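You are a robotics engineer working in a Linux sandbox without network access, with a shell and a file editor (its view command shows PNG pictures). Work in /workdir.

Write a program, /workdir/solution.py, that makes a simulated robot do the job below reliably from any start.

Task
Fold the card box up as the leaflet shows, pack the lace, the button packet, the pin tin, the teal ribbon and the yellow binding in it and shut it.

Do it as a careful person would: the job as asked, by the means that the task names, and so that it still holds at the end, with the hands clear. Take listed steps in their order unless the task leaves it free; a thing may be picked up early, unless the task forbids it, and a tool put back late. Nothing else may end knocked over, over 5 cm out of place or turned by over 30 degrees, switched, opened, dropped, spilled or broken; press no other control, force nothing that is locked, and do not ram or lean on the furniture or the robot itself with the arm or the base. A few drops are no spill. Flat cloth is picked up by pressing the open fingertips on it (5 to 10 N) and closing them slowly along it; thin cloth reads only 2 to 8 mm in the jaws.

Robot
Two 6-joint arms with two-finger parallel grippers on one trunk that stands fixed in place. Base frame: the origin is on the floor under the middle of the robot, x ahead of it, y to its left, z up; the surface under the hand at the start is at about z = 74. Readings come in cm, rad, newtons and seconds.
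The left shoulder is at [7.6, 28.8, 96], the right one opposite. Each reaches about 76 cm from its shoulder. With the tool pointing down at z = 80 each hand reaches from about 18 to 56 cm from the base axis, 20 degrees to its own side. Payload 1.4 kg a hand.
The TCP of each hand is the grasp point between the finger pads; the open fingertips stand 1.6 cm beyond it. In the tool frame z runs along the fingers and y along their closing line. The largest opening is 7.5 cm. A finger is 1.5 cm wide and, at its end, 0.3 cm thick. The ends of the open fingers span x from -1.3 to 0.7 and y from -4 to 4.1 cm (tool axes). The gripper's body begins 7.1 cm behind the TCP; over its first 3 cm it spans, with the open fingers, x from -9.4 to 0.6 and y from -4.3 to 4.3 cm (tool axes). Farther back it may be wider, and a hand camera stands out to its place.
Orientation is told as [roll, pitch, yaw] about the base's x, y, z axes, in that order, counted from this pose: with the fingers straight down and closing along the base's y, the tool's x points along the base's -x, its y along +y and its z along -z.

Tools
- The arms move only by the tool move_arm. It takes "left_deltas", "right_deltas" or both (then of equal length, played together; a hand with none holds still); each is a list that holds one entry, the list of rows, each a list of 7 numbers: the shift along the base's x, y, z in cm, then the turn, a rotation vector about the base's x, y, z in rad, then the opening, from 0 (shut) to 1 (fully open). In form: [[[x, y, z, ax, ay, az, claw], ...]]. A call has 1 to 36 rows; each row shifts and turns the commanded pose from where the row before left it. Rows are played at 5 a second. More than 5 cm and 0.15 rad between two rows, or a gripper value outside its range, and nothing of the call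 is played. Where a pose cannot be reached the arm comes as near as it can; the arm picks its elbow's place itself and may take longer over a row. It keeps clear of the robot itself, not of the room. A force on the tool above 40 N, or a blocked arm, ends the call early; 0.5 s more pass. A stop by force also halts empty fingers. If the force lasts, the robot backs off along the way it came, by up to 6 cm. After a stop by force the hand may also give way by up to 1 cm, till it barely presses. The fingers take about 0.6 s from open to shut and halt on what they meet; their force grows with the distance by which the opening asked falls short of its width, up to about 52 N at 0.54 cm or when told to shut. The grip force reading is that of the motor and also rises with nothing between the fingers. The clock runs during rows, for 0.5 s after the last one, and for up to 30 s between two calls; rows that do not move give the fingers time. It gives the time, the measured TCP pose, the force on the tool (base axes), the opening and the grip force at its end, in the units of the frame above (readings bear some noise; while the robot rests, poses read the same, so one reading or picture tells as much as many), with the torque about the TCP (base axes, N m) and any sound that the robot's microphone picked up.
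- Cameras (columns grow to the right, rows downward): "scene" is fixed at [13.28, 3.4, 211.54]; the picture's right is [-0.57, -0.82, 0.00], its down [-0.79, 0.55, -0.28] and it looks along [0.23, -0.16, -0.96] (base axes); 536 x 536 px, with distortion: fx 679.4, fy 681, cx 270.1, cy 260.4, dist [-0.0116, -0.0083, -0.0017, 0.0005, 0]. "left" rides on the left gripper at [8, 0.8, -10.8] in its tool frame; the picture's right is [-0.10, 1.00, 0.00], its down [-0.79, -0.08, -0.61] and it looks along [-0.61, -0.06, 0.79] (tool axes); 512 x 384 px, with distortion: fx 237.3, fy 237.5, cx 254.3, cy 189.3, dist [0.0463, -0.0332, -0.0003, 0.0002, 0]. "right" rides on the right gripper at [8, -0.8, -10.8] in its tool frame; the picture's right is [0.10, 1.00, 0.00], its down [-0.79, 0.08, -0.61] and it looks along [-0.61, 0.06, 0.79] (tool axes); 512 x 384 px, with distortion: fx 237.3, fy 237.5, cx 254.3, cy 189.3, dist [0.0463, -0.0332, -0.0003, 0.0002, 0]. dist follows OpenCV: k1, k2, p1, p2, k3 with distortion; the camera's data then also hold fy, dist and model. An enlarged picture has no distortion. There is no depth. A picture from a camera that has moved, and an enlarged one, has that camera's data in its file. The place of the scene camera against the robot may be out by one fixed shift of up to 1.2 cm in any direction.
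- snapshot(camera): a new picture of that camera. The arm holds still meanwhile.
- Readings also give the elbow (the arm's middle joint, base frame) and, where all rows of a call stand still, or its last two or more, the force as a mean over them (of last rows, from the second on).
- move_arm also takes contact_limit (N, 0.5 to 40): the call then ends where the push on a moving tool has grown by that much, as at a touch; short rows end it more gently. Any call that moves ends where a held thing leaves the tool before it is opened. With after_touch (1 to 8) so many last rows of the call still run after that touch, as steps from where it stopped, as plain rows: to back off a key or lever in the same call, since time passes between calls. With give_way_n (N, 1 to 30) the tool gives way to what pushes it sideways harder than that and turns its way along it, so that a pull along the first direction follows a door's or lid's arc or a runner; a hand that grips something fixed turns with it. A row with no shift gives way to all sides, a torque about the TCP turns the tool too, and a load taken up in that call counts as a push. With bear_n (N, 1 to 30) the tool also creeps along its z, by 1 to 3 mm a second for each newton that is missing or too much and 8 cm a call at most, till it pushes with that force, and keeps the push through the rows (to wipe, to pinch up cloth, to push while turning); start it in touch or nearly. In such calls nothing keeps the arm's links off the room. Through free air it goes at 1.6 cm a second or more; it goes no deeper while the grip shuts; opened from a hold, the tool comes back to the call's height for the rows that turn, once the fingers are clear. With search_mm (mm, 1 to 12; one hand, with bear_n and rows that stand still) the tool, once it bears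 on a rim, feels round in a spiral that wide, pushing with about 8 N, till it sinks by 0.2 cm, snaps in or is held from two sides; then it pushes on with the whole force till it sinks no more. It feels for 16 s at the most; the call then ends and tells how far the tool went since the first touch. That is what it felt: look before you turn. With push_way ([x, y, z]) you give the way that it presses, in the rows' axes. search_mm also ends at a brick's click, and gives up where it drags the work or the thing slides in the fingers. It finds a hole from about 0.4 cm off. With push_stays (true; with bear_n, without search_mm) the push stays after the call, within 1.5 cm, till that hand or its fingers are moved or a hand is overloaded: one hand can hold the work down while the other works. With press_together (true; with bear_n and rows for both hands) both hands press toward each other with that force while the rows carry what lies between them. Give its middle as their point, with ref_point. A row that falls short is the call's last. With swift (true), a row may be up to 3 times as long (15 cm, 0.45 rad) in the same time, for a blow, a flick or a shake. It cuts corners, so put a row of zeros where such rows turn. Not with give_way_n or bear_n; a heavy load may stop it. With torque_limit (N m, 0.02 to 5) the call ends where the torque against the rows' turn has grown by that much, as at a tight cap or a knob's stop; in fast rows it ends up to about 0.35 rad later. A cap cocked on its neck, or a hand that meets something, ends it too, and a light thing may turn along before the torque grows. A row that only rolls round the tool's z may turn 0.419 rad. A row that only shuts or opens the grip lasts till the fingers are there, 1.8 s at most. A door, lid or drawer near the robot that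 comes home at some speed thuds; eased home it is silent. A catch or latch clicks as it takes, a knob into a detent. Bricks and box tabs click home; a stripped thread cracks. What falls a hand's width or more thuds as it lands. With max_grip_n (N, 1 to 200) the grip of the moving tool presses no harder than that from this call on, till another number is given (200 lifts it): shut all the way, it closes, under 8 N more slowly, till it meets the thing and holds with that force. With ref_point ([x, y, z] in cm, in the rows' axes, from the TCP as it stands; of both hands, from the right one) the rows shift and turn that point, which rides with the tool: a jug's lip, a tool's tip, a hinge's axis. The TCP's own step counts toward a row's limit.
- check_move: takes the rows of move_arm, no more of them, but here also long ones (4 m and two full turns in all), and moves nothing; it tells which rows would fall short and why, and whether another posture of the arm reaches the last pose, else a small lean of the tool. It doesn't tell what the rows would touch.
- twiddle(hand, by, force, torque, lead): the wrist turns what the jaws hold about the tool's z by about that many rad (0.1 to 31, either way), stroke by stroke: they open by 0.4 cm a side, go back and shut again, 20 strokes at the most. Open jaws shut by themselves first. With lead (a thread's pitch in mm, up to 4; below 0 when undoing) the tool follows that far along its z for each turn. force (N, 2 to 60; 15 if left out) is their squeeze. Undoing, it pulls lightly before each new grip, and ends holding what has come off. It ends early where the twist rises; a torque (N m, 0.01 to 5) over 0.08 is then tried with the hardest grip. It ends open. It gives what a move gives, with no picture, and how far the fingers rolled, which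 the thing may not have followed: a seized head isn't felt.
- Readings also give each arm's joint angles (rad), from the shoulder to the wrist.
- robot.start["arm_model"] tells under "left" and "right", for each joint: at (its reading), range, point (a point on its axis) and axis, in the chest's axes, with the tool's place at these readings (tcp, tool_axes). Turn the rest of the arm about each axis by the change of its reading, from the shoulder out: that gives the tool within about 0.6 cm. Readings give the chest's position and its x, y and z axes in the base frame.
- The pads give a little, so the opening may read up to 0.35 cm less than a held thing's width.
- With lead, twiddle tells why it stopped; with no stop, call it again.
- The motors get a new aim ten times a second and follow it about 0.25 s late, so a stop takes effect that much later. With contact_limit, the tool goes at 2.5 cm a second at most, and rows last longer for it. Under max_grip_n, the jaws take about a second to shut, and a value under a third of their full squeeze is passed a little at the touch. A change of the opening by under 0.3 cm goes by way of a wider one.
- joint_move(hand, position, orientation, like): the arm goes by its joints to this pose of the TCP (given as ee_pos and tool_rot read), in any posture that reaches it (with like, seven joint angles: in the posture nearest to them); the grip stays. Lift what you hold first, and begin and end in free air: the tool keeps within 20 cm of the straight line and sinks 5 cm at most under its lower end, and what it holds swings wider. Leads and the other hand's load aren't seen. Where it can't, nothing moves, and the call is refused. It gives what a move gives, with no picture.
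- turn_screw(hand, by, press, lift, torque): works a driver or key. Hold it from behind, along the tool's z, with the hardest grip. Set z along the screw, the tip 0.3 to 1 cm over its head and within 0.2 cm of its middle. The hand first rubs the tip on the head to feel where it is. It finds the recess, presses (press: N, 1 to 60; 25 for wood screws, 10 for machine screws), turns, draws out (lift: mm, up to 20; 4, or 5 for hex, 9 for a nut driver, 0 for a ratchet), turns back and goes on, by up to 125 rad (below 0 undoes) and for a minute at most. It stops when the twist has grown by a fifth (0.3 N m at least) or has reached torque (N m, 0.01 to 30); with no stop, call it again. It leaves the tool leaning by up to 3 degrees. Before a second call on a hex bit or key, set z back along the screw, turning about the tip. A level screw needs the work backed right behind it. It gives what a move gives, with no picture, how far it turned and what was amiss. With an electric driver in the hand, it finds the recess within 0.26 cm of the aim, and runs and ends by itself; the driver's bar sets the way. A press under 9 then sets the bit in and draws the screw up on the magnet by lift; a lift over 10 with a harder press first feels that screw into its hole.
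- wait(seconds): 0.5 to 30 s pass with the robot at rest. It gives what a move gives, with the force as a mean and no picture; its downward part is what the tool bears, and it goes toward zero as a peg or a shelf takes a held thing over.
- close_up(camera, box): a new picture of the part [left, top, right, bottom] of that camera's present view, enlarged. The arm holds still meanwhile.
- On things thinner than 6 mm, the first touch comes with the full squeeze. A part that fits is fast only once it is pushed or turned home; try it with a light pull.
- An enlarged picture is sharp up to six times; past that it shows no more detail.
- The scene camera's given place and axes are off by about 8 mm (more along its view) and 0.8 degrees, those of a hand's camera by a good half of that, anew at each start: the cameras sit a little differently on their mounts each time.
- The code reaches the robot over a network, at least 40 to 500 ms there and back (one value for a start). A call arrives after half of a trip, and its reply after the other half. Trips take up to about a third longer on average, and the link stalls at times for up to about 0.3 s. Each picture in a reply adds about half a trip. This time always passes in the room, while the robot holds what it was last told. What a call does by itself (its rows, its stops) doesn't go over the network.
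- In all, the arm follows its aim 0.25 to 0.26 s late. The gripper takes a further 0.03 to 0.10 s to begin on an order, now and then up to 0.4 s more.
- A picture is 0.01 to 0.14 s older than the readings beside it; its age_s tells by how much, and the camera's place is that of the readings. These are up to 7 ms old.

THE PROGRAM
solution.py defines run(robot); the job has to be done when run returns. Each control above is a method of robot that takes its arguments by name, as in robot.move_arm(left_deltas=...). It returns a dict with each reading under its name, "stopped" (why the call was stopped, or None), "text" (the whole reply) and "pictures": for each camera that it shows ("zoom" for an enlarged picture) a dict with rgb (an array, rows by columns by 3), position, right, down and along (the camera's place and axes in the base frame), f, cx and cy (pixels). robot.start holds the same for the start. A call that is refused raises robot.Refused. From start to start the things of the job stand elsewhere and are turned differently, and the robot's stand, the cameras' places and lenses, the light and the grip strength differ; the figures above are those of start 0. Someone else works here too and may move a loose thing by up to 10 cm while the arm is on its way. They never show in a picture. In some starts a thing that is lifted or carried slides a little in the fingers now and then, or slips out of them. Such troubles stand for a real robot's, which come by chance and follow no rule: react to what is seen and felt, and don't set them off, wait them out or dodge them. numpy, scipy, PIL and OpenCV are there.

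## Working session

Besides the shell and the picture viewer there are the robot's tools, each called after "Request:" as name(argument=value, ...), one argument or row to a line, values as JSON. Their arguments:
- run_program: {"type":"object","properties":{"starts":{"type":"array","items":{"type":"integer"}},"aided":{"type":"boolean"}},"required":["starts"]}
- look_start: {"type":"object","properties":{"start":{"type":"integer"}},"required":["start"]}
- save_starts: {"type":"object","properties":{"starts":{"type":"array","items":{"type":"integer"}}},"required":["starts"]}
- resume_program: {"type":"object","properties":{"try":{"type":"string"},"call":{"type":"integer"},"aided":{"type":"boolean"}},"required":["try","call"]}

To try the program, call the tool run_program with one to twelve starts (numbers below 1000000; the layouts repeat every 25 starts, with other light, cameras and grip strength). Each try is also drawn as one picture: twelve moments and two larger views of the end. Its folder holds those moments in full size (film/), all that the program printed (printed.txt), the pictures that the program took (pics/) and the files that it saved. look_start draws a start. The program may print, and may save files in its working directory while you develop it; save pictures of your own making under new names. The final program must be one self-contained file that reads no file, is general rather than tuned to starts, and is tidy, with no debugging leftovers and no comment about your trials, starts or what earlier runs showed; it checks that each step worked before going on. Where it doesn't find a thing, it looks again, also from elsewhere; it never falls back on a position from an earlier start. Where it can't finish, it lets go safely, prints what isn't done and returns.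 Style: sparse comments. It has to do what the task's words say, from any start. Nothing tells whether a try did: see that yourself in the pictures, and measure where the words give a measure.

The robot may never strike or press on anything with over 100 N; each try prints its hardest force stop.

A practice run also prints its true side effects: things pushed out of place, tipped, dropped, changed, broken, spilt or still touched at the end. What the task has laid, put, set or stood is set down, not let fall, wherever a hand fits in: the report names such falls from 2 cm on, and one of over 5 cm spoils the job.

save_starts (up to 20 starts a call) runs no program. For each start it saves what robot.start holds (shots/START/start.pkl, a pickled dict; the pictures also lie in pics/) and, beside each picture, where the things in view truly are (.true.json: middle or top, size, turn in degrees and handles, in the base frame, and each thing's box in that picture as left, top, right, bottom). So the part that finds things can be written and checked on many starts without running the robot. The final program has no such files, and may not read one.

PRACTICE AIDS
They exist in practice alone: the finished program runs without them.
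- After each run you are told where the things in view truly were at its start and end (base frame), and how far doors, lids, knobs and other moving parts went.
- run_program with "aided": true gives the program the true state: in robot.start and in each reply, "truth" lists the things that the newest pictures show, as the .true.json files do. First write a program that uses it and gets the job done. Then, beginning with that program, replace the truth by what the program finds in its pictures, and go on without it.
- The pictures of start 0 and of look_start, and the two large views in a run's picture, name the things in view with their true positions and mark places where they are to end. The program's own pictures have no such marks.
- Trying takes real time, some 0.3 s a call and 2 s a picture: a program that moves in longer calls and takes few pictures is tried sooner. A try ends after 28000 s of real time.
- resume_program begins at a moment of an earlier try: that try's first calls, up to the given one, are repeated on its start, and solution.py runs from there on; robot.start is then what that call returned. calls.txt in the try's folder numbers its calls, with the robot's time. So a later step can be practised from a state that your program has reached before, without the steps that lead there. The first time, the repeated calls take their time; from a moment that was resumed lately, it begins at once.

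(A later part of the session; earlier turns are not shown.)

```bash
cd /workdir; cat src/e_lid.py src/g_job.py src/z_dev.py
```

```text
class Flap:
    """A wing or the flap of the standing lid, taken between the fingers."""

    def __init__(self, box, name, back=0.0):
        _, hinge, out, _ = PANELS[name]
        R, t = box.changed({'back': -back}).frames()['lid']
        self.out, self.normal, self.up = R @ (*out, 0), R @ Z, R @ Y
        self.point = R @ (hinge[0], 28.25 if name == 'flap' else 25.2, 0) + t

    def axes(self, a):
        return self.out * cos(a) + self.normal * sin(a), self.normal * cos(a) - self.out * sin(a)

    def wing(self, a, tilt, w, r=2.9, lift=0.0):
        """From above, the camera on the side of the crease."""
        radial, _ = self.axes(a)
        z, x = -self.up * cos(tilt) - radial * sin(tilt), self.up * sin(tilt) - radial * cos(tilt)
        return Pose.placing(1.6 * Z, self.point + r * radial + lift * self.up, np.c_[x, np.cross(z, x), z], w)

    def flap(self, a, tilt, w, side, along=0.0, r=1.3):
        radial, _ = self.axes(a)
        axis = np.cross(self.up, self.normal)
        z, x = -radial * cos(tilt) - axis * sin(tilt), side * (radial * sin(tilt) - axis * cos(tilt))
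        return Pose.placing(1.6 * Z, self.point + r * radial + along * axis, np.c_[x, np.cross(z, x), z], w)


class Lid(Hands):
    """Raises the back wall with the lid, folds the lid's wings and flap, and shuts the box."""

    def tray_pins(self, states=()):
        return self.pins([self.box.at(u, v, THICK) for u in (-5, -2.5, 0, 3) for v in (-4, -2, 0)], 21, states=states)

    def raise_back(self, name):
        rig, box = self.rig, self.box
        if box.angle[name] < 14:
            self.loosen(name, [(u, 10.9) for u in (-1.5, 0, 1.5)], SIDES, 52, (-5.5, -4.5, -3.5))

        def behind(c, a):
            r, w = np.interp(a, [0, 15, 40, 70, 97, 120], [22.8, 22.3, 20.5, 19.5, 19, 17.5]), np.interp(a, [40, 90], [OPEN, 4])
            return c.pose(1, -r * cos(a), max(0.5, r * sin(a)), np.interp(a, [40, 95, 120], [-50, -35, -30]), w), c.tip(1, w), c.force(a, 0, 25 * (a > 10))
        creases = [Crease(box, name, along, camera, 0, 24.05) for along in (-3, 0, 3) for camera in (-1, 1)]
        arm, c, hold = self.pair([(0, rig.left, [behind(c, a) for a in (0, 40, 70, 90, 106)], c) for c in creases],
                                 self.tray_pins([box.changed({'back': 90 - box.angle['back'], 'lid': 22 - box.angle['lid']})]))
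        start = behind(c, 0)[0]
        self.set_up(arm, start.shifted(3.5 * c.out), hold, 21)
        rig.go(arm, start.shifted(3.5 * c.out), start)
        rig.send(arm, [arm.pushing(*behind(c, a)) for a in (10, 20, 30, 40, 55, 70, 85, 97, 106)], step=1.5, swing=0.08)
        trace(arm, c.tip(1, arm.width), 'raised')
        last = behind(c, 42)[0]
        rig.go(arm, *[behind(c, a)[0] for a in (95, 80, 65, 50)], last, last.shifted(-6 * last.R[:, 2]), step=2.5, swing=0.1)

    def twist(self, start, way, back, away):
        """Holds the tray with the right hand; the left one grips at the start, turns along the way, and lets go at the end of the way back.
        True if the card was still in the fingers at the end of the way."""
        rig = self.rig
        arm, _, hold = self.pair([(0, rig.left, [(pose, Z, 0 * Z) for pose in (start, *way[1::2])], None)], self.tray_pins())
        self.pin(rig.right, hold, 21)
        rig.travel(arm, start.shifted(away[0]), rig.safe + 1)
        rig.go(arm, start)
        rig.settle(arm, start, 1)
        rig.send(arm, [arm.sent.opened(0)], hold=2, max_grip_n=200)
        trace(arm, 1.6 * Z, 'grip')
        held = arm.width > 0.08
        if held:
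            held = rig.go(arm, *way, step=1.0, swing=0.11) and arm.width > 0.08
            trace(arm, 1.6 * Z, 'twisted')
            rig.go(arm, *back, step=1.2, swing=0.12)
        end = arm.sent
        rig.send(arm, [end.opened(3.5)], snap=True, hold=2)
        rig.send(arm, [end.opened(3.5).shifted(away[1])])
        return held

    def fold_wing(self, name):
        box, arm = self.box, self.rig.left
        flap, rise, far = Flap(box, name), 50 - box.angle['back'] - box.angle['lid'], name == 'far wing'
        rest = box.angle[name]

        def ease(a, tilt):
            return min(4, *(arm.slack(flap.wing(a, tilt, 5, lift=lift)) for lift in (0, 4))) - abs(a - rest) / 10 - abs(tilt - 10) / 30
        first, tilt = max(itertools.product(np.clip(rest + vec(0, 10, 20, 30, 40), 10, 90), (0, 10, 20, 30)), key=lambda k: ease(*k))

        def grip(a, w=0):
            raised = Flap(box, name, -np.interp(a, [first, 100, 150], [0, rise, rise - 8]))
            return raised.wing(a, np.interp(a, [max(40, first), 150], [tilt, 42 if far else 32]), w)
        way = [grip(a) for a in (45, 75, 105, 130, 145, 155, 163, 163 if far else 175) if a > first]
        self.twist(grip(first, 6), way, [grip(a) for a in (140, 110, 85)], (4 * flap.up, 6 * Flap(box, name, -rise).up))

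    def fold_flap(self, name):
        """The cameras see the folded flap poorly, so its angle is given where the grip tells it."""
        box = self.box
        lean, first = box.angle['back'] + box.angle['lid'] - 35, max(0, box.angle[name])

        def grip(a, w=0, r=1.3):
            return Flap(box, name, np.interp(a, [first + 20, 100], [0, lean])).flap(a, -30, w, 1, 0, r)
        if self.twist(grip(first, 6), [grip(a) for a in (25, 50, 75, 100, 110) if a > first], [grip(85), grip(60)],
                      (grip(first, 0, 6).p - grip(first).p, grip(60, 0, 7).p - grip(60).p)):
            return {name: 55}

    def spread_walls(self, _):
        """Leans both side walls out as far as their ears let them, so that the wings find room between them."""
        rig, box = self.rig, self.box

        def hooks(arm, wall):
            for v, camera, lean, roll in itertools.product((-1.5, 0), (-1, 1), (-24, -12, 0, 12, 24), (0, -9, -18)):
                c = Crease(box, wall, 0, camera, lean, 4.8)
                c.point = c.point + v * box.R @ Y
                pose = c.pose(-1, 2.0, 3.1, roll, 3.6)
                centres, radii = (a[12:] for a in arm.bulk(pose))
                if arm.slack(pose) > 1.5 and min(box.clearance(hand_points(pose), [wall]), box.clearance(centres, radii=radii)) > 0.7:
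                    yield -abs(lean) / 25 - roll / 30, (pose, Z, 0 * Z)
        _, near, far = self.pair([(merit, rig.left, [step], step[0]) for merit, step in hooks(rig.left, 'near wall')], lambda arm: hooks(arm, 'far wall'))
        hands = {rig.left: (near, -box.R @ X), rig.right: (far, box.R @ X)}
        for arm, (pose, _) in hands.items():
            rig.travel(arm, pose.shifted(-4 * pose.R[:, 2]), rig.safe if arm is rig.left else TABLE + 8, 8)
            rig.go(arm, pose)
            arm.holding = True
        rig.play({arm: [arm.pushing(pose.shifted(1.7 * out), 1.6 * Z, force * out) for force in (0, 3.5, 7)] for arm, (pose, out) in hands.items()}, step=0.8, hold=2)
        trace(rig.left, 1.6 * Z, 'spread')
        trace(rig.right, 1.6 * Z, 'spread')
        rig.play({arm: [arm.order(pose.shifted(by * out - up * pose.R[:, 2])) for by, up in ((1.7, 0), (0.4, 0), (0.4, 6))] for arm, (pose, out) in hands.items()}, step=1.2)
        rig.left.holding = rig.right.holding = False
        rig.park(rig.right)

    def shut(self, name):
        """The left hand pushes the lid over while the right one stops the box; then the right one tucks the flap in.
        If a wing catches on a wall, the lid is let back, and the angles that it keeps are given."""
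        rig, box, left, right = self.rig, self.box, self.rig.left, self.rig.right
        wide, start = 7.2, box.angle['back'] + box.angle['lid']
        self.place.shuts += 1

        def push(c, a, s=None, off=0.15):
            s, b = s or np.interp(a, [60, 75, 90, 110, 135], [13.5, 10, 7.5, 6.6, 6.2]), min(a, 90)
            pose = c.pose(-1, -4.8 * cos(b) - s * cos(a) - off * sin(a), 4.8 * sin(b) + s * sin(a) - off * cos(a),
                          np.interp(a, [90, 110, 135, 160], [-55, -50, -48, -38]), wide)
            return pose, c.tip(-1, wide), np.interp(a, [40, 90], [0, 24]) / s * (Z * cos(a) - c.out * sin(a))

        def corner(f, ajar, flap):
            """One fingertip on the lid, the other on the flap and above the front wall."""
            d, top, r = ajar - flap, vec(16.3 - 12.3 * cos(ajar), 4.95 + 12.3 * sin(ajar)), min(2.9, 15.29 * sin(ajar) - 0.55)
            across = top - (16.3 - 15.29 * cos(ajar) - r * cos(d) + 0.15 * sin(d), 4.8 + 15.29 * sin(ajar) + r * sin(d) + 0.15 * cos(d))
            force = np.interp(flap, [55, 110], [0, 13]) / 2.9 * (f.out * sin(d) - Z * cos(d)) * (ajar > 10) - (1.5 if ajar > 10 else 2.5) * Z
            return f.pose(-1, *top, -bearing(across), norm(across)), f.tip(1, norm(across)), force

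        def easiest(arm, crease, poses):
            options = [Crease(box, crease, 0, camera, lean, 1) for camera in (-1, 1) for lean in (-20, -10, 0, 10, 20)]
            return max(options, key=lambda c: min(map(arm.slack, poses(c))) - abs(c.lean) / 10)
        c = easiest(left, 'back', lambda c: [push(c, a)[0] for a in (35, 60, 90, 135, 160)])
        f = easiest(right, 'front', lambda f: [f.pose(0, -0.3, 3.3, -45, 0), corner(f, 30, 45)[0], corner(f, 10, 112)[0]])
        log('shut', c.camera, c.lean, f.camera, f.lean)
        backstop, ajar = c.pose(1, -0.2, 3.3, -50, wide), 31 if start < 140 else np.clip(181 - start, 12, 31)
        if start < 140:
            stop, start = f.pose(0, -0.5, 3.3, -45, 0), start - max(0, box.angle['lid']) / 4
            rig.travel(right, stop.shifted(f.out), TABLE + 8)
            rig.go(right, stop)
            rig.settle(right, stop, 1)
            right.holding = True
            first = push(c, start, 13.5, 2.5)[0]
            rig.travel(left, first.shifted(6 * c.out), rig.safe)
            rig.go(left, first)
            rig.send(left, [left.pushing(*push(c, a)) for a in (start + 5, 60, 75, 90, 105, 115, 125, 135, 145, 152) if a > start], step=1.5, swing=0.08)
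            trace(left, c.tip(-1, wide), 'pushed')
            if norm(left.pose.p - push(c, 152)[0].p) > 1.8 or norm(left.felt(c.tip(-1, wide))) > 9.5:
                rig.go(left, *[push(c, a)[0] for a in (125, 105, 90, 75)], push(c, 70, 12, 4)[0], step=2.0)
                log('the lid meets something')
                return {'back': 41, 'lid': 16}
            rig.go(right, f.pose(0, -4, 4, -45, 0), f.pose(0, -5, 14, -35, 0), corner(f, ajar, 48)[0].shifted(3 * Z), step=2.5)
        else:
            rig.travel(left, backstop.shifted(1.5 * c.out), rig.safe)
            left.holding = True
            rig.travel(right, corner(f, ajar, 48)[0].shifted(3 * Z), rig.safe, 0)
        rig.go(right, corner(f, ajar, 48)[0], step=2.5)
        rig.go(left, backstop)
        rig.follow(right, [corner(f, ajar, 60), corner(f, ajar, 85)])
        rig.bear(left, backstop, c.tip(1, wide), -2.5 * c.out)
        steps = [step for step in ((29, 118), (24, 118), (19, 116), (15, 114), (11, 110), (8.5, 98), (6.5, 85)) if step[0] < ajar]
        rig.follow(right, [corner(f, *step) for step in ((ajar, 105), *steps)], limit=14)
        here = right.pose.opened(right.sent.w)
        rig.play({left: [left.order(backstop.shifted(0.3 * c.out))] * 2, right: [right.order(here), right.order(here.shifted(-4 * here.R[:, 2]))]}, step=1.0)
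        trace(right, 1.6 * Z, 'off')
        self.press_lid(f)
        rig.go(left, left.pose.shifted(2 * c.out + 0.5 * Z).opened(wide))

    def press_lid(self, f):
        rig, arm = self.rig, self.rig.right
        flush = f.pose(0, 4.5, 4.95, -5, 0)
        rig.go(arm, arm.pose.opened(0).shifted(3 * Z), flush.shifted(6 * Z), snap=True)
        rig.go(arm, flush, step=0.8)
        for _ in range(3):
            above = (arm.pose.p - flush.p)[2]
            trace(arm, f.tip(0, 0), 'flush')
            if 0.12 < above < 2:
                rig.send(arm, [arm.sent.shifted(-min(above, 0.6) * Z)], step=0.5)
        rig.let_up(arm, 4)


EARS = ('far back ear', 'near back ear', 'near front ear', 'far front ear')


def let_go(rig):
    """Opens whatever grips the card, and lifts hands that are still down."""
    for arm in sorted(rig.arms, key=lambda arm: arm.holding):
        if arm.width > arm.sent.w + 0.15:
            rig.send(arm, [arm.order(arm.pose.opened(min(OPEN, arm.width + 2)))], snap=True, hold=2)
    for arm in 2 * sorted(rig.arms, key=lambda arm: arm.holding):
        low = TABLE + 7 - arm.pose.at(finger_points(arm.width))[:, 2].min()
        if arm.holding or low > 1 or norm(arm.sent.p - arm.reading.p) > 1.5:
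            rig.let_up(arm, max(2, low))


def prepare(place):
    """Finds everything, clears the working area, slides the blank into it, and calibrates the arms there."""
    rig, slides, waiting, moved = place.rig, 0, list(place.rig.arms), []
    place.find_blank(True)
    place.find_items(SLOTS)
    if any(in_the_way(item, place) for item in place.items.values()):
        for arm in rig.arms:
            x, y = min(42, place.box.origin[0]), place.box.origin[1] + 6 - 10 * arm.sign
            place.calibrate(arm, [(x, y, camera, 0, 15, False) for camera in (65, -65)])
        place.pictures()
        place.find_items(SLOTS)
    mark('found', place)
    for _ in range(24):
        goal, crowding = home_of(place), [name for name, item in place.items.items() if in_the_way(item, place, -0.7 * min(moved.count(name), 2))]
        try:
            if crowding:
                place.retries = min(moved.count(crowding[0]), 3)
                moved.append(crowding[0])
                Packer(place).set_aside(crowding[0])
                place.look()
                mark('cleared ' + crowding[0], place)
            elif max(norm(place.box.origin - goal.origin) / 1.2, abs(place.box.yaw) / 3.5) > (1 if slides < 4 else 2.2):
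                slides += 1
                Hands(place).slide(goal)
                place.box = goal
                place.find_blank()
                mark('slid', place)
            elif waiting:
                arm, slides = waiting[0], 4
                stances = (((2, -4), 0, 0, 0, True), ((-2, 4), 85, 0, 12, False), ((5, 0), -85, 0, 15, True),
                           ((0, 12 - 14 * arm.sign), -45, -80, 35, False), ((4, 9 - 12 * arm.sign), 30, 70, 25, True))
                if place.calibrate(arm, [(*place.box.at(*spot)[:2], *rest) for spot, *rest in stances]):
                    waiting.remove(arm)
            else:
                place.look()
                return mark('calibrated', place)
        except Trouble as trouble:
            log('TROUBLE', trouble)
            let_go(rig)
            place.find_blank(True)
        place.find_items(SLOTS)
    raise Trouble('the blank cannot be brought into place')


def next_step(place, tries):
    """The first step that is not yet done: its method, its subject, the angles it should leave, and other panels it may move."""
    box, a, tray, lid = place.box, place.box.angle, Tray(place), Lid(place)
    locked = place.tabs >= 2 and a['front'] > 75
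    if not locked:
        for wall in SIDES if a['near wall'] > 15 > a['far wall'] else SIDES[::-1]:
            ears = [ear for ear in EARS if ear[0] == wall[0]]
            if a[wall] < 55 and max(a[ear] for ear in ears) < 50:
                return tray.wall, wall, {wall: 84}, ears
        for wall in SIDES:
            if a[wall] < ((86, 80, 74, -99) if a['front'] > 28 else (70, 62, -99, -99))[tries['stand_wall', wall]] and a['inner'] < 50:
                return tray.stand_wall, wall, {wall: 85}, []
        for ear in EARS:
            if a[ear] < 68:
                return tray.fold_ear, ear, {ear: 84}, []
        if a['front'] < 28:
            return tray.raise_front, 'front', {'front': 45}, []
        return tray.roll_front, 'front', {'front': 52, 'inner': 100}, []
    if a['back'] + a['lid'] > 173:
        return None
    if a['back'] < 22 and max(a[name] for name in LID_FLAPS) < 36:
        for ear in EARS[:2]:
            if a[ear] < (85, 78, -99)[tries['fold_ear', ear]]:
                return tray.fold_ear, ear, {ear: 88}, []
        return lid.raise_back, 'back', {'back': 37, 'lid': 4}, []
    if a['back'] + a['lid'] < 140:
        for name, least, rest in (('near wing', 72, 84), ('far wing', 72, 84), ('flap', 36, 55)):
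            if a[name] < least:
                return lid.fold_flap if name == 'flap' else lid.fold_wing, name, {name: rest}, []
        place.find_items(SLOTS)
        for name in SLOTS:
            if name not in place.items:
                raise Trouble('the %s is not found' % name)
            if not packed(place.items[name], box):
                return Packer(place).pack, name, {}, []
        if tries['spread_walls', 'walls'] <= tries['shut', 'lid']:
            return lid.spread_walls, 'walls', {}, []
    return lid.shut, 'lid', {'back': 88, 'lid': 92, 'flap': 87, 'near wing': 88, 'far wing': 88}, []


def work(place):
    counts, stuck = collections.defaultdict(collections.Counter), False
    while step := next_step(place, tries := counts[sum(a > 28 for a in place.box.angle.values())]):
        method, subject, expected, loose = step
        box, goal = place.box, home_of(place)
        off = max(norm(box.origin - goal.origin) / 2.5, abs(box.yaw - goal.yaw) / 5.5)
        if off > (0.3 if stuck else 1) and box.angle['lid'] < 70 and tries['move', 'box'] < 4:
            method, subject, expected, loose = Packer(place).move, 'box', {}, []
        key, stuck = (method.__name__, subject), False
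        place.retries = tries[key]
        tries[key] += 1
        if tries[key] > (7 if subject in SLOTS else DEV.get('tries', 4)) and subject != 'box':
            raise Trouble('%s %s does not succeed' % key)
        DEV['watch'] = [*expected, *loose, *SIDES * (subject in ('lid', 'walls'))]
        try:
            if felt := method(subject):
                box.angle.update(felt)
                expected = {}
            if subject == 'box':
                place.box = Box(goal.origin, goal.yaw, box.angle)
        except Trouble as trouble:
            log('TROUBLE', trouble)
            expected, loose, stuck = {}, [*expected, *loose], True
        let_go(place.rig)
        place.look(expected, loose)
        mark('%s %s' % key, place)


def run(robot):
    place = start_place(robot)
    try:
        if not DEV.get('base'):
            prepare(place)
        work(place)
        log('DONE')
    except (Trouble, robot.Refused) as trouble:
        log('GIVEN UP', trouble)
        with contextlib.suppress(Trouble, robot.Refused):
            let_go(place.rig)
        print('Not done:', trouble)


np.set_printoptions(precision=2, suppress=True, linewidth=220)
def log(*a):
    with open('log.txt', 'a') as f:
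        print(*a, file=f)
TRUE={'left side':'near wall','right side':'far wall','left front ear':'near front ear','right front ear':'far front ear','left back ear':'near back ear','right back ear':'far back ear','front wall':'front','wall top':'top','inner wall':'inner','back wall':'back','lid':'lid','left lid wing':'near wing','right lid wing':'far wing','lid flap':'flap'}
ABBR={'near wall':'nW','far wall':'fW','near front ear':'nF','far front ear':'fF','near back ear':'nB','far back ear':'fB','front':'F','top':'T','inner':'I','back':'B','lid':'L','near wing':'nw','far wing':'fw','flap':'fl'}
DEV={'rig':None,'true':None,'watch':[], 'seen':set()}
def truth_in(r):
    b=DEV['true']; DEV['seen']=set(); DEV.setdefault('fresh',set())
    for t in r.get('truth',[]):
        if t['name']=='card box':
            if b is None: b=DEV['true']=Box([0,0,74],0)
            b.origin=vec(t['centre'][0],t['centre'][1],74); b.yaw=t['yaw']; DEV['tilt']=(t.get('tilt'),t['centre'][2])
    T={t['name']:t for t in r.get('truth',[])}
    for k,v in TRUE.items():
        if 'card box '+k in T and b is not None:
            DEV.setdefault('raw',{})[v]=T['card box '+k]['now']; DEV['seen'].add(v)
    if b is not None:
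        b.angle.update(DEV.get('raw',{})); b.angle['inner']=DEV.get('raw',{}).get('inner',0)+DEV.get('raw',{}).get('top',0); b.angle['top']=0
        if 'top' not in DEV['seen']: DEV['seen'].discard('inner')
    DEV.setdefault('things',{}).update({k:v for k,v in T.items() if not k.startswith('card')})
def tstate(names=None):
    b=DEV['true']
    if b is None: return ''
    return '(%.1f %.1f %.0f%s) '%(*b.origin[:2],b.yaw,' tilt%s'%(DEV['tilt'],) if DEV['tilt'][0] else '')+' '.join('%s%.0f%s'%(ABBR[n],b.angle[n],'' if n in DEV['seen']|DEV['fresh'] else '?') for n in ABBR if (n in names if names else abs(b.angle[n])>1))+(' T%.0f'%DEV['raw'].get('top',0) if names and 'inner' in names and 'raw' in DEV else '')
def trace(arm,point,tag='  .'):
    b=DEV['true']
    if b is not None and DEV.get('verbose',1): log(tag,arm.name[0],'tip',b.local(arm.pose.at(point)),'F',arm.felt(np.asarray(point,float))@b.R,'w%.2f lag%.2f %.1f'%(arm.width,np.abs(arm.lag()).max(),norm(arm.sent.p-arm.reading.p)),tstate(DEV['watch']+DEV.get('also',[])))
    if tag.strip() in DEV.get('snap',()):
        rig=DEV['rig']; DEV['snaps']=DEV.get('snaps',0)+1
        ims=[cv2.resize(rig.robot.snapshot(camera=c)['pictures'][c]['rgb'],(512,384)) for c in ('left','right')]
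        cv2.imwrite('snap%d_%s.png'%(DEV['snaps'],tag.strip()),np.hstack(ims)[...,::-1])
_note=Rig.note
def note2(self,reply):
    if 'pictures' not in reply or not reply['pictures']: DEV['fresh']=set()
    truth_in(reply); DEV['fresh']|=DEV['seen']; DEV['calls']=DEV.get('calls',0)+1
    notes=[l for l in reply['text'].split('\n') if not l.startswith(('clock','left_','right_','chest')) and 'allow a turn' not in l and 'stops so far' not in l and 'picture' not in l and 'times; it has' not in l and l not in ('taken','')]
    if notes: log('NOTE',[n[:170] for n in notes])
    return _note(self,reply)
Rig.note=note2
import pickle,glob,time,os,copy
def describe(b,names=None): return '(%.1f %.1f %.0f) '%(*b.origin[:2],b.yaw)+' '.join('%s%.0f'%(ABBR[n],b.angle[n]) for n in ABBR if abs(b.angle[n])>2.5)
def mark(tag,place):
    n=DEV.get('calls',0)+DEV.get('base',0); rig=place.rig; b=DEV['true']; e=place.eyes
    log('== %s | call %d t%.0f cpu%.0f'%(tag,n,rig.reply['clock'],time.process_time()),tstate() if b else describe(place.box))
    st={'arms':[(vars(a.sent),a.error) for a in rig.arms],'true':b and vars(b),'reply':{k:v for k,v in rig.reply.items() if k!='pictures'},'things':DEV.get('things'),
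        'box':vars(place.box),'items':{k:(i.p,i.yaw) for k,i in place.items.items()},'edge':place.edge,'tabs':place.tabs,'mounts':e.mounts,'colour':e.colour,
        'overview':e.overview if not os.path.exists('overview.pkl') else None,'model':rig.robot.start['arm_model']}
    if st['overview'] is not None: pickle.dump(st['overview'],open('overview.pkl','wb')); st['overview']=None
    pickle.dump(st,open('state%d.pkl'%n,'wb'))
    if DEV.get('until') and tag.startswith(DEV['until']):
        DEV['times']=DEV.get('times',1)-1
        if DEV['times']<=0: raise Trouble('dev halt')
def start_place(robot):
    run=DEV.get('run')
    if run:
        d=glob.glob('/workdir/runs/%s'%run)[0]; S=pickle.load(open('%s/state%d.pkl'%(d,DEV['base']),'rb'))
        for k,v in S['reply'].items(): robot.start.setdefault(k,v)
        robot.start['arm_model']=S['model']; robot.start['pictures']={'scene':pickle.load(open(d+'/overview.pkl','rb'))}
    place=Workplace(robot); rig=DEV['rig']=place.rig; DEV['place']=place; truth_in(robot.start)
    if run:
        for a,(s,e) in zip(rig.arms,S['arms']): a.sent=Pose(**s); a.error=e
        if S['true']: DEV['true']=Box([0,0,74],0); vars(DEV['true']).update(S['true']); DEV['tilt']=(0,0)
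        DEV['things']=S['things']; vars(place.box).update(S['box']); place.items={k:Item(k,*v) for k,v in S['items'].items()}
        place.shuts=DEV.get('shuts',0); place.edge,place.tabs,place.eyes.mounts,place.eyes.colour=S['edge'],S['tabs'],S['mounts'],S['colour']
        place.box.angle.update(DEV.get('preset',{})); place.look(); mark('resumed',place)
    return place
def looked(place,views,box,loose):
    b=DEV['true']; m=misfit(views,box); k=DEV['looks']=DEV.get('looks',0)+1
    if not DEV.get('dry'):
        pickle.dump({'views':[dict(source=v.source,pose=vars(v.pose),free=np.packbits(v.free>0),sum=v.checksum,colour=place.eyes.colour[v.source[0]]) for v in views],
                     'guess':vars(place.box),'loose':loose,'box':vars(box),'true':b and copy.deepcopy(vars(b)),'fresh':set(DEV['fresh']),'things':copy.deepcopy(DEV.get('things'))},open('look%d.pkl'%k,'wb'))
    if b is None: log('   look%d mis %.2f'%(k,m),describe(box)); return box
    off={n:box.angle[n]-b.angle[n] for n in ABBR if n in DEV['fresh'] and abs(box.angle[n]-b.angle[n])>4.5}
    log('   look%d mis %.2f off %s %.1f'%(k,m,(box.origin-b.origin)[:2],box.yaw-b.yaw),' '.join('%s%+.0f'%(ABBR[n],d) for n,d in off.items()))
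    if DEV.get('truth'):
        for n in off:
            if abs(off[n])>8: box.angle[n]=b.angle[n]
    return box
def seen(place,item,view=None,guess=None):
    if view is not None:
        k=DEV['sights']=DEV.get('sights',0)+1
        pickle.dump({'views':[dict(source=v.source,pose=vars(v.pose),free=np.packbits(v.free>0),sum=v.checksum,colour=place.eyes.colour[v.source[0]]) for v in [view]],
                     'guess':vars(guess),'item':item and vars(item),'box':vars(place.box),'true':DEV['true'] and copy.deepcopy(vars(DEV['true'])),'things':copy.deepcopy(DEV.get('things'))},open('sight%d.pkl'%k,'wb'))
    b=DEV['true']; t=item and DEV.get('things',{}).get(item.name)
    if t and b: log('   seen',item.name,place.box.local(item.p)[:2]-b.local(vec(*t['centre']))[:2],'' if item.round else '%.0f'%wrap(item.yaw-t['yaw'],180))
    elif not item: log('   not seen')
def hovered(place,view,lowered,found,item):
    img=np.clip(view.rgb*(0.6+0.4*view.free[...,None]),0,255).astype('u1')[...,::-1].copy()
    for o,(R,t) in zip(OUTLINES,found.frames().values()):
        P=o@R.T+t
        if ((P-view.pose.p)@view.pose.R[:,2]).min()>1: cv2.polylines(img,[np.round(view.project(P)*16).astype('i4')],True,(255,255,0),1,cv2.LINE_AA,4)
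    cv2.polylines(img,[np.round(lowered.project(item.points(heights=[1.8]))*16).astype('i4')],True,(255,0,255),1,cv2.LINE_AA,4)
    k=DEV['hovers']=DEV.get('hovers',0)+1
    pickle.dump({'views':[dict(source=v.source,pose=vars(v.pose),free=np.packbits(v.free>0),sum=v.checksum,colour=place.eyes.colour[v.source[0]]) for v in [view]],'low':vars(lowered.pose),'guess':vars(place.box),'box':vars(found),'item':vars(item)},open('hover%d.pkl'%k,'wb')); cv2.imwrite('hover%d.png'%k,img)
_develop=Eyes.develop
def develop2(self,name,picture):
    v=_develop(self,name,picture); v.checksum=int(picture['rgb'][::7,::7].sum()); return v
Eyes.develop=develop2
```

```bash
cd /workdir; cat src/f_pack.py src/c_work.py
```

```text
SLOTS = {'lace': (-2.5, -2.9), 'button packet': (0, 4.2), 'pin tin': (4.9, -2.9), 'teal ribbon': (-5.35, 3.15), 'yellow binding': (5.35, 3.0)}
CROSSWISE = {'button packet': 90}


def packed(item, box):
    u, v, _ = box.local(item.points()).T
    return np.abs(u).max() < 9.7 and -8.1 < v.min() and v.max() < 9.6


class Packer(Hands):
    """Moves the items: out of the way, within reach, or into the box."""

    def pinch(self, p, side, lean, w=0.0):
        """The hand with its pads round this point of the table."""
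        R = attitude(side, side, lean)
        return Pose(vec(*(p - finger_section(R, 0.7).mean(0))[:2], p[2] + 0.2 - (R @ lowest(R))[2]), R, w)

    def slot(self, name, lean):
        return self.pinch(self.box.at(*SLOTS[name], THICK), self.box.yaw + 180, lean)

    def room(self, pose, name):
        points = np.vstack([hand_points(pose), pose.at((8.1, 0, -11.9)) - 2 * Z])
        return min([self.box.clearance(points)] + [item.distance(points) for item in self.place.items.values() if item.name != name])

    def grasp(self, item, leans, packing=False):
        """The best way to take the item: arm, camera side, lean, the width between the pads and the opening."""
        options, retries = [], self.place.retries
        random = np.random.default_rng(retries)
        for arm, lean in itertools.product(self.rig.arms, leans):
            home, reach = bearing(arm.foot - item.p), arm.slack(self.slot(item.name, lean).shifted(6 * Z)) if packing else 9
            turns = np.arange(0, 360, 180 if packing or item.size[0] > 6.5 else 90) + CROSSWISE.get(item.name, 0)
            if item.round:
                turns = np.arange(-90, 91, 22.5) + home - item.yaw
            for t, spare in itertools.product(turns, (2.4, 1.2)):
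                width = item.size[int(t % 180 == 0)]
                pose = self.pinch(item.p, item.yaw + t, lean, min(OPEN, width + spare))
                slack = min(arm.slack(pose), arm.slack(pose.shifted(5 * Z)), reach - 1)
                if slack > 1 + max(0, retries - 1) / 2 * packing:
                    merit = min(slack, 3 + retries) + 4 * min(self.room(pose, item.name), 0.8) + spare - abs(lean - 15) / 8 - width - abs(wrap(item.yaw + t - home)) / 90
                    options.append((merit - max(0, arm.sign * item.p[1]) / 5 + 0.3 * retries * random.normal(), arm, item.yaw + t, lean, width, pose.w))
        return max(options, key=lambda o: o[0])[1:] if options else None

    def sight(self, arm, item, over):
        """Looks at the item from the pose over it; None if it isn't there."""
        self.rig.travel(arm, over, self.height(arm.pose.p, over.p))
        view = self.place.eyes.view(arm.name)
        found = self.place.find([view], item.name, item.p)
        seen(self.place, found, view, item)
        if found:
            self.place.items[item.name] = found
        else:
            self.place.empty[item.name].append(item.p)
        return found

    def height(self, a, b):
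        """How high the fingertips must go to pass over the box between these points."""
        corners = np.vstack([self.box.changed({'flap': flap - self.box.angle['flap']}).corners() for flap in (0, 50)])
        near = norm(corners[:, None, :2] - np.linspace(a, b, 15)[:, :2], axis=2).min(1) < 13
        return max([TABLE + 2.3, *corners[near, 2]]) + 2.5

    def pick(self, item, leans, packing=False):
        """Takes the item and lifts it a little; gives the arm and the lean."""
        rig = self.rig
        for _ in range(3):
            if not (grasp := self.grasp(item, leans, packing)):
                return None
            arm, side, lean, width, w = grasp
            before, item = item, self.sight(arm, item, self.pinch(item.p, side, lean, OPEN).shifted(6.5 * Z))
            if item is None:
                return None
            swing = 0 if item.round else wrap(item.yaw - before.yaw, 180)
            pose = self.pinch(item.p + THICK * Z * (self.box.clearance(item.p, above=0) < 0.3), side + swing, lean, w)
            if norm(item.p - before.p) < 2 and abs(swing) < 20 and arm.slack(pose) > 0.3:
                pose = rig.descend(arm, pose, (4, 3))
                low = rig.touch(arm, pose.shifted(-0.2 * Z), lowest(pose.R), 1.4)
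                trace(arm, lowest(pose.R), 'low')
                if low.p[2] < pose.p[2] + 0.8:
                    pose = pose.shifted((low.p[2] + 0.15 - pose.p[2]) * Z)
                    rig.go(arm, pose)
                    rig.squeeze(arm, 18)
                    log('  picked', item.name, '%.2f of %.1f, level %.2f' % (arm.width, width, low.at(lowest(pose.R))[2] - TABLE))
                    if abs(arm.width - width + 0.1) < 0.55 and rig.go(arm, pose.shifted(1.5 * Z).opened(0), step=1.0):
                        return arm, lean
                    rig.go(arm, pose, snap=True, hold=2)
                rig.let_up(arm, 5)
                return None

    def over_slot(self, arm, name, pose):
        """Sees the box through the carrying hand's camera, and gives the pose that truly puts the item in its slot."""
        view, box = self.place.eyes.view(arm.name), self.box
        found = fit_box([view], box, fixed=PANELS, moves=[dict(zip('xyz', 0.1 * unit(box.at(0, 0, 3) - view.pose.p))), {'z': 0.1}])
        shift = (found.at(*SLOTS[name]) - box.at(*SLOTS[name])) * (1, 1, 0)
        log('  over slot: box', (found.origin - box.origin) @ box.R, '%.1f' % (found.yaw - box.yaw), 'shift', shift @ box.R)
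        return pose.shifted(shift * (norm(shift) < 2.5))

    def put(self, arm, pose, name=None):
        """Carries the held item to the pose, or, if it is named, to its slot there, and sets it down."""
        rig, width, tip = self.rig, arm.width, lowest(pose.R)
        height = self.height(arm.pose.p, pose.p)
        if gap(arm.bulk(pose), rig.other(arm).bulk(rig.other(arm).pose)) < 8:
            rig.park(rig.other(arm))
        way = rig.route(arm, pose.shifted(self.box.R @ (-5 - SLOTS[name][0], 0, 5.8) if name else 4.5 * Z), height, 2.5)
        if way and rig.go(arm, *way, step=2.8, swing=0.1) and arm.width > width - 0.7:
            if name:
                pose = self.over_slot(arm, name, pose)
            for u, v in ((0, 0), (0.7, 0), (-0.7, 0), (0, 0.7), (0, -0.7), (0, 0)):  # it may come down on a neighbour's rim
                rig.go(arm, Pose(vec(*arm.pose.p[:2], max(arm.pose.p[2], pose.p[2] + 3.5)), pose.R))
                low = rig.touch(arm, rig.descend(arm, pose.shifted(self.box.R @ (u, v, 0)), (arm.pose.p[2] - pose.p[2], 3.2, 2.3)), tip, 1.4)
                trace(arm, tip, 'put')
                if low.p[2] < pose.p[2] + 0.7:
                    break
            rig.go(arm, low)
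        elif arm.width > width - 0.7:
            log('  stopped', way is None, arm.width)
            here = arm.pose.opened(0)
            rig.go(arm, rig.touch(arm, here.shifted((TABLE + 0.2 - here.at(lowest(here.R))[2]) * Z), lowest(here.R), 1.4))
        else:
            log('  lost')
        rig.send(arm, [arm.sent.opened(max(1.0, arm.width + 0.85))], snap=True, hold=2)
        rig.let_up(arm, 6)

    def free_spot(self, arm, item, lean):
        """The hand's pose at the nearest free place for the item that the work does not need."""
        place, options = self.place, []
        views = [place.eyes.view('scene'), *place.views[1:]]
        for lookout, spacing, margin in ((None, 9.5, 3), ((28, 38), 9.5, 3), ((30, 22), 8, 1.5)):
            views += place.survey(arm, *lookout) if lookout else []
            bare = sum(cv2.blur(view.plan(view.table * view.free), (15, 15)) for view in views)
            bare = bare / np.maximum(0.5, sum(cv2.blur(view.plan(view.free), (15, 15)) for view in views))
            for p in PLAN[::4, ::4][(within((max(place.edge + 7, 28), -56), (56, 54)) & (bare > 0.8))[::4, ::4]]:
                there = Item(item.name, p, bearing(arm.foot - p))
                if all(norm(other.p - p) > spacing for other in place.items.values() if other.name != item.name) and not in_the_way(there, place, margin):
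                    pose = self.pinch(p, there.yaw, lean)
                    ease = min(arm.slack(pose), arm.slack(self.pinch(p, there.yaw, 15)), 4)
                    if ease > 1.5:
                        options.append((3 * ease - norm(p - item.p), pose))
            if options:
                return max(options, key=lambda o: o[0])[1]
        raise Trouble('no free place for the ' + item.name)

    def far_hold(self, arm, item, gripping):
        """The least leaning pose, if any, that has the fingertips round the item's near half, or else on top of it."""
        home = bearing(arm.foot - item.p)
        across = home if item.size[0] < 6.5 else home + wrap(item.yaw - home, 180)
        leans, shorts = (range(20, 51, 5), (-0.8, 0, 0.7)) if gripping else (range(20, 66, 5), (0, 0.7, 1.4))
        for lean, short in sorted(itertools.product(leans, shorts), key=lambda o: o[0] + 12 * o[1]):
            for camera in [across] if gripping else [home + 80 * arm.sign, home - 80 * arm.sign]:
                toward, height = (across, 0.5) if gripping else (home, Item.HEIGHT)
                R = attitude(camera, toward, lean)
                pose = Pose.placing(lowest(R), item.p + short * heading(toward) + height * Z, R, OPEN * gripping)
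                if arm.slack(pose) > 0.4 and self.room(pose, item.name) > 0.3:
                    return pose

    def draw_near(self, item):
        """Slides an item that lies too far off to be lifted toward the arm: under the fingertips, or else between them."""
        rig, arm = self.rig, min(self.rig.arms, key=lambda arm: norm(arm.foot - item.p))
        home, gripping = bearing(arm.foot - item.p), self.place.retries % 3 == 2
        over = arm.foot - min(57, norm((arm.foot - item.p)[:2]) - 4) * heading(home)
        if not (item := self.sight(arm, item, Pose(vec(*over[:2], TABLE + 10), attitude(home, home, 35), OPEN))):
            return
        if not (pose := self.far_hold(arm, item, gripping) or self.far_hold(arm, item, not gripping)):
            raise Trouble('the %s is out of reach' % item.name)
        tip, others = lowest(pose.R), [other.p for other in self.place.items.values() if other.name != item.name]

        def merit(pull):
            line, end = np.linspace(item.p, item.p + pull, 5)[1:], pose.shifted(pull)
            room = min([self.box.clearance(line, above=0) - 5, self.room(end, item.name) - 0.5, arm.slack(end)] + [norm(line - p, axis=1).min() - 7.5 for p in others])
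            return 5 * min(room, 0.5) - max(52, norm((item.p + pull - arm.foot)[:2])) - norm(pull) / 10
        pull = max((d * heading(home + a) for d in (4, 7, 10, 13) for a in (-40, -20, 0, 20, 40)), key=merit)
        log('  draw', pose.w, pull, 'lean %.0f' % deg(np.arccos(-pose.R[2, 2])), pose.at(tip) - item.p)
        rig.travel(arm, pose.shifted(3.5 * Z + 2 * heading(home)), TABLE + 5)
        low = rig.touch(arm, rig.descend(arm, pose, (2.5, 1.8)), tip)
        if pose.w:
            rig.go(arm, low.shifted(0.3 * Z))
            rig.squeeze(arm, 12)
            rig.go(arm, low.shifted(pull + 0.5 * Z).opened(0), step=1.0)
            rig.send(arm, [arm.sent.opened(OPEN)], snap=True, hold=2)
        else:
            for t in np.linspace(0, 1, 6):
                if not rig.send(arm, [arm.pushing(low.shifted(t * pull), tip, 1.5 * t * unit(pull) - 6 * Z)], step=1.0, swing=0.06):
                    break
        rig.let_up(arm, 5)
        self.place.items[item.name] = Item(item.name, item.p + pull, item.yaw)

    def set_aside(self, name):
        item = self.place.items[name]
        if not (grasp := self.grasp(item, (0, 15, 25, 35, 45))):
            return self.draw_near(item)
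        pose = self.free_spot(grasp[0], item, grasp[2])
        if held := self.pick(item, [grasp[2]]):
            arm = held[0]
            self.put(arm, pose if arm is grasp[0] else self.pinch(self.place.items[name].p, bearing(arm.pose.R[:, 0]), held[1]))

    def move(self, _):
        if not self.drag(home_of(self.place)):
            if self.box.angle['back'] > 15:
                raise Trouble('the box is out of reach')
            self.slide(home_of(self.place))

    def pack(self, name):
        item, leans = self.place.items[name], (15, 22, 30, 37)
        if not self.grasp(item, leans, True):
            return self.set_aside(name)
        if held := self.pick(item, leans, True):
            self.put(held[0], self.slot(name, held[1]), name)


LID_HOME = Box((39, -9), 11)


def home_of(place):
    """Where the box is best worked on; flat, its near wall either overhangs the table's edge or lies well on the table."""
    if place.tabs >= 2:
        return LID_HOME
    if min(place.box.angle[wall] for wall in SIDES) > 55:
        return Box((39, -8), 0)
    return Box((min(39.7, place.edge + 11.8) if place.edge > 26.2 else max(39.5, place.edge + 16.3), -8), 0)


def in_the_way(item, place, margin=0.0):
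    """Whether the item lies where the blank slides or the fingers work."""
    box, points, goal = place.box, item.points(), home_of(place)
    way = [Box(box.origin + t * (goal.origin - box.origin), box.yaw + t * (goal.yaw - box.yaw)) for t in (0.2, 0.4, 0.6, 0.8)]
    return (min(b.clearance(points, above=0) for b in (goal, LID_HOME)) < 5 + margin or
            min(b.clearance(points, above=0) for b in way) < 0.7 + max(margin, 0) or margin > 0 and box.clearance(points, above=0) < 4.4)


LID_FLAPS = ('near wing', 'far wing', 'flap')
LOCKED = {'front': 90, 'inner': 180, 'near wall': 89, 'far wall': 89, 'near front ear': 90, 'far front ear': 90}


def lowest(R, y=0.0):
    """The corner of a fingertip that comes lowest."""
    return vec(0.55 * np.clip(-R[2, 0] / 0.1, -1, 1), y, 1.6)


def hand_points(pose):
    body = list(itertools.product(np.linspace(-9.4, 0.6, 6), (-4.3, -2, 0, 2, 4.3), [-7]))
    return pose.at(np.vstack([finger_points(pose.w, np.arange(0, 8, 0.7)), body]))


class Workplace:
    """What is known of the box, the items and the table, and the ways to look at them."""

    def __init__(self, robot):
        self.rig = Rig(robot)
        self.eyes = Eyes(self.rig)
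        self.box, self.items, self.edge, self.views = Box((44, -6), 0), {}, 33.0, []
        self.tabs = self.retries = self.shuts = self.misses = 0
        self.empty = collections.defaultdict(list)  # for each item, the places where a close look did not show it

    def vantage(self, arm, taken, variant):
        """A pose whose camera overlooks the box, and that hides little of it from the scene camera."""
        box, options = self.box, []
        corners, eye = box.corners()[::2], vec(*self.eyes.overview['position'])
        rays = (eye - corners) / norm(eye - corners, axis=1)[:, None]
        target = box.at(0, 10, 4) if arm is self.rig.left and box.angle['lid'] < 60 else box.at(0, 0, 2)
        for side, steep, distance in itertools.product(-arm.sign * np.arange(60, 166, 15), (36, 44, 52, 60), (40, 46, 53)):
            R = attitude(side, side, 62 - steep)
            pose = Pose.placing(vec(8, 0, -10.8), target + distance * (cos(steep) * heading(side) + sin(steep) * Z), R, OPEN * (self.tabs >= 2))
            slack = arm.slack(pose)
            if slack > 2 and box.clearance(hand_points(pose)) > 5:
                centres, radii = bulk = arm.bulk(pose)
                blocked = (norm(np.cross(centres[:, None] - corners, rays), axis=2) < radii[:, None] + 1).any(0).mean()
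                crowding = max(0, pose.p[0] - 41) / 4 + max(0, arm.sign * (pose.p[1] - target[1]) + 14) / 10
                options.append((min(slack, 5) / 5 + min(gap(bulk, taken) if taken else 8, 8) - 8 * blocked - crowding - distance / 20 - abs(steep - 52) / 25, pose))
        if not options:
            raise Trouble('the box is out of reach')
        return sorted(options, key=lambda o: -o[0])[min(6 * variant, len(options) - 1)][1]

    def pictures(self, variant=0):
        """Takes the hands out of the way, and gives the views of all three cameras."""
        rig, box = self.rig, self.box
        rig.safe = max(TABLE + 8, box.corners()[:, 2].max() + 2.5)
        poses = {rig.right: self.vantage(rig.right, None, variant)}
        poses[rig.left] = self.vantage(rig.left, rig.right.bulk(poses[rig.right]), variant)
        for arm in sorted(poses, key=lambda arm: -gap(arm.bulk(poses[arm]), rig.other(arm).bulk(rig.other(arm).pose))):
            rig.travel(arm, poses[arm], rig.safe, 3)
        around = np.vstack([box.corners(), box.changed({'lid': -box.angle['lid'], 'front': -box.angle['front']}).corners()])
        self.views = [self.eyes.zoom(around), self.eyes.view('left'), self.eyes.view('right')]
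        return self.views

    def look(self, expected=None, loose=()):
        """Finds the box anew; `expected` are the angles that the last step should have left, `loose` other panels it may have moved."""
        known, loose, before = dict(LOCKED if self.tabs >= 2 else {}), [*(expected or {}), *loose], self.box
        if not self.shuts and 'lid' not in loose and abs(before.angle['lid']) < 20:
            known['lid'] = 1.0 * (before.angle['back'] > 20)
        self.box = Box(before.origin, before.yaw, {**before.angle, **(expected or {}), **known})
        for variant in range(3):
            views = self.pictures(variant)
            box = fit_box(views, self.box, loose, [*known, *(name for name in LID_FLAPS if name not in loose)])
            for angle in (self.box.angle, {**before.angle, **known}):
                if misfit(views, box) > 0.1:
                    views[0] = self.eyes.view('scene')
                    guess = search(views, Box(before.origin, before.yaw, angle), before.yaw + np.arange(-45, 46, 5))
                    anew = fit_box(views, guess, [n for n, a in angle.items() if a > 20 or n in loose], known)
                    box = anew if misfit(views, anew) < 0.75 * misfit(views, box) else box
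            box = looked(self, views, box, loose)
            if misfit(views, box) <= 0.1:
                break
        self.misses = (self.misses + 1) * (misfit(views, box) > 0.3)
        if self.misses > 1:
            raise Trouble('the box does not stand as expected')
        self.box = box
        self.rig.safe = max(TABLE + 8, box.corners()[:, 2].max() + 2.5)

    def find_blank(self, lost=False):
        """Finds the flat blank and calibrates the cameras on it."""
        eyes = self.eyes
        for variant in range(3):
            if variant or lost:
                self.box = search([eyes.view(name) for name in eyes.mounts], Box(self.box.origin, 0), range(-180, 180, 4))
            views = self.pictures(variant)
            eyes.places.append(search(views[:1], self.box, self.box.yaw + np.arange(-12, 13, 2)))
            sighted = [eyes.sight(view, eyes.places[-1]) for view in views]
            log('sighted', sighted)
            if sum(sighted) >= 2:
                return self.review()
        raise Trouble('the flat blank is not found')

    def review(self):
        self.eyes.adjust()
        self.box = self.eyes.places[-1]
        for view in self.views:
            view.pose = self.eyes.camera(*view.source)
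        self.edge = find_table_edge(self.views)

    def bearings(self):
        """Where the scene camera sees the flat blank's corners, in its own axes."""
        view = self.eyes.view('scene')
        box = search([view], self.box, self.box.yaw + np.arange(-30, 31, 3))
        if fit := view.outline_fit(box):
            return ((box.corners() - fit[0].p) @ fit[0].R) @ view.pose.R.T * (1, 1, 0)

    def calibrate(self, arm, stances):
        """Looks at the blank from close by in several postures, and touches it in some; False if it was moved meanwhile."""
        rig, eyes = self.rig, self.eyes
        sightings, touches, before = len(eyes.sightings), len(eyes.touches), self.bearings()
        for x, y, camera, toward, lean, touch in stances:
            spot = vec(x, y, TABLE + THICK)
            home = bearing(arm.foot - spot)
            R = attitude(home + arm.sign * camera, home + arm.sign * toward, lean)
            pose = Pose.placing(lowest(R), spot, R)
            over = pose.shifted((5 if touch else 8) * Z)
            if min(arm.slack(pose), arm.slack(over)) > 1.5:
                rig.travel(arm, over, TABLE + 5)
                ok = eyes.sight(eyes.view(arm.name), eyes.places[-1])
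                if ok and touch and eyes.places[-1].clearance(spot + heading(np.arange(0, 360, 90)[:, None]), above=0) < 0.2:
                    at = rig.touch(arm, pose, lowest(R), 2.3)
                    log('   touch %.2f' % (at.at(lowest(R))[2] - 74.3), arm.felt(lowest(R)))
                    eyes.touches.append((arm, arm.q, lowest(R)))
                log('  cal', arm.name, ok, deg(arm.error), eyes.mounts[arm.name][:3])
        rig.travel(arm, self.vantage(arm, None, 0), rig.safe, 3)
        after = self.bearings()
        log('  stirred', None if before is None or after is None else norm(after - before, axis=1).max())
        if before is not None and after is not None and norm(after - before, axis=1).max() > 1.2:
            del eyes.sightings[sightings:], eyes.touches[touches:]
            eyes.adjust()
            self.find_blank(True)
            return False
        self.review()
        return True

    def find(self, views, name, near=None):
        tray = (np.abs(self.box.local(PLAN)[..., :2]) < (7.5, 6.5)).all(2) & (self.tabs >= 2)
        table = within((self.edge + 1.5, -63), (82, 63))
        if near is not None:
            return find_item(views, name, *(part & (norm(PLAN - near, axis=2) < 14) for part in (table, tray)))
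        for p in self.empty[name]:
            table = table & (norm(PLAN - p, axis=2) > 6)
        return find_item(views, name, table, tray)

    def survey(self, arm, x, y):
        """Views of the table beyond this point on the arm's own side."""
        home = bearing(arm.foot - (x, -arm.sign * y, 0))
        self.rig.travel(arm, Pose(vec(x, -arm.sign * y, max(100, self.rig.safe + 3)), attitude(home, home, 16), 0), self.rig.safe)
        return [self.eyes.view('scene'), self.eyes.view(arm.name)]

    def find_items(self, names):
        """Finds these items anew, if need be by looking from other places."""
        lookouts = [(arm, *spot) for spot in ((32, 40), (48, 38), (42, 16)) for arm in self.rig.arms]
        for k, lookout in enumerate([None, *lookouts, *lookouts]):
            if k > len(lookouts):
                self.empty.clear()
            views = self.survey(*lookout) if lookout else [self.eyes.view('scene'), *self.views[1:]]
            views = [view.past(self.box) for view in views]
            found = {name: item for name in names if (item := self.find(views, name))}
            self.items.update(found)
            names = [name for name in names if name not in found]
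            if not names:
                break
        for name in names:
            self.items.pop(name, None)
```

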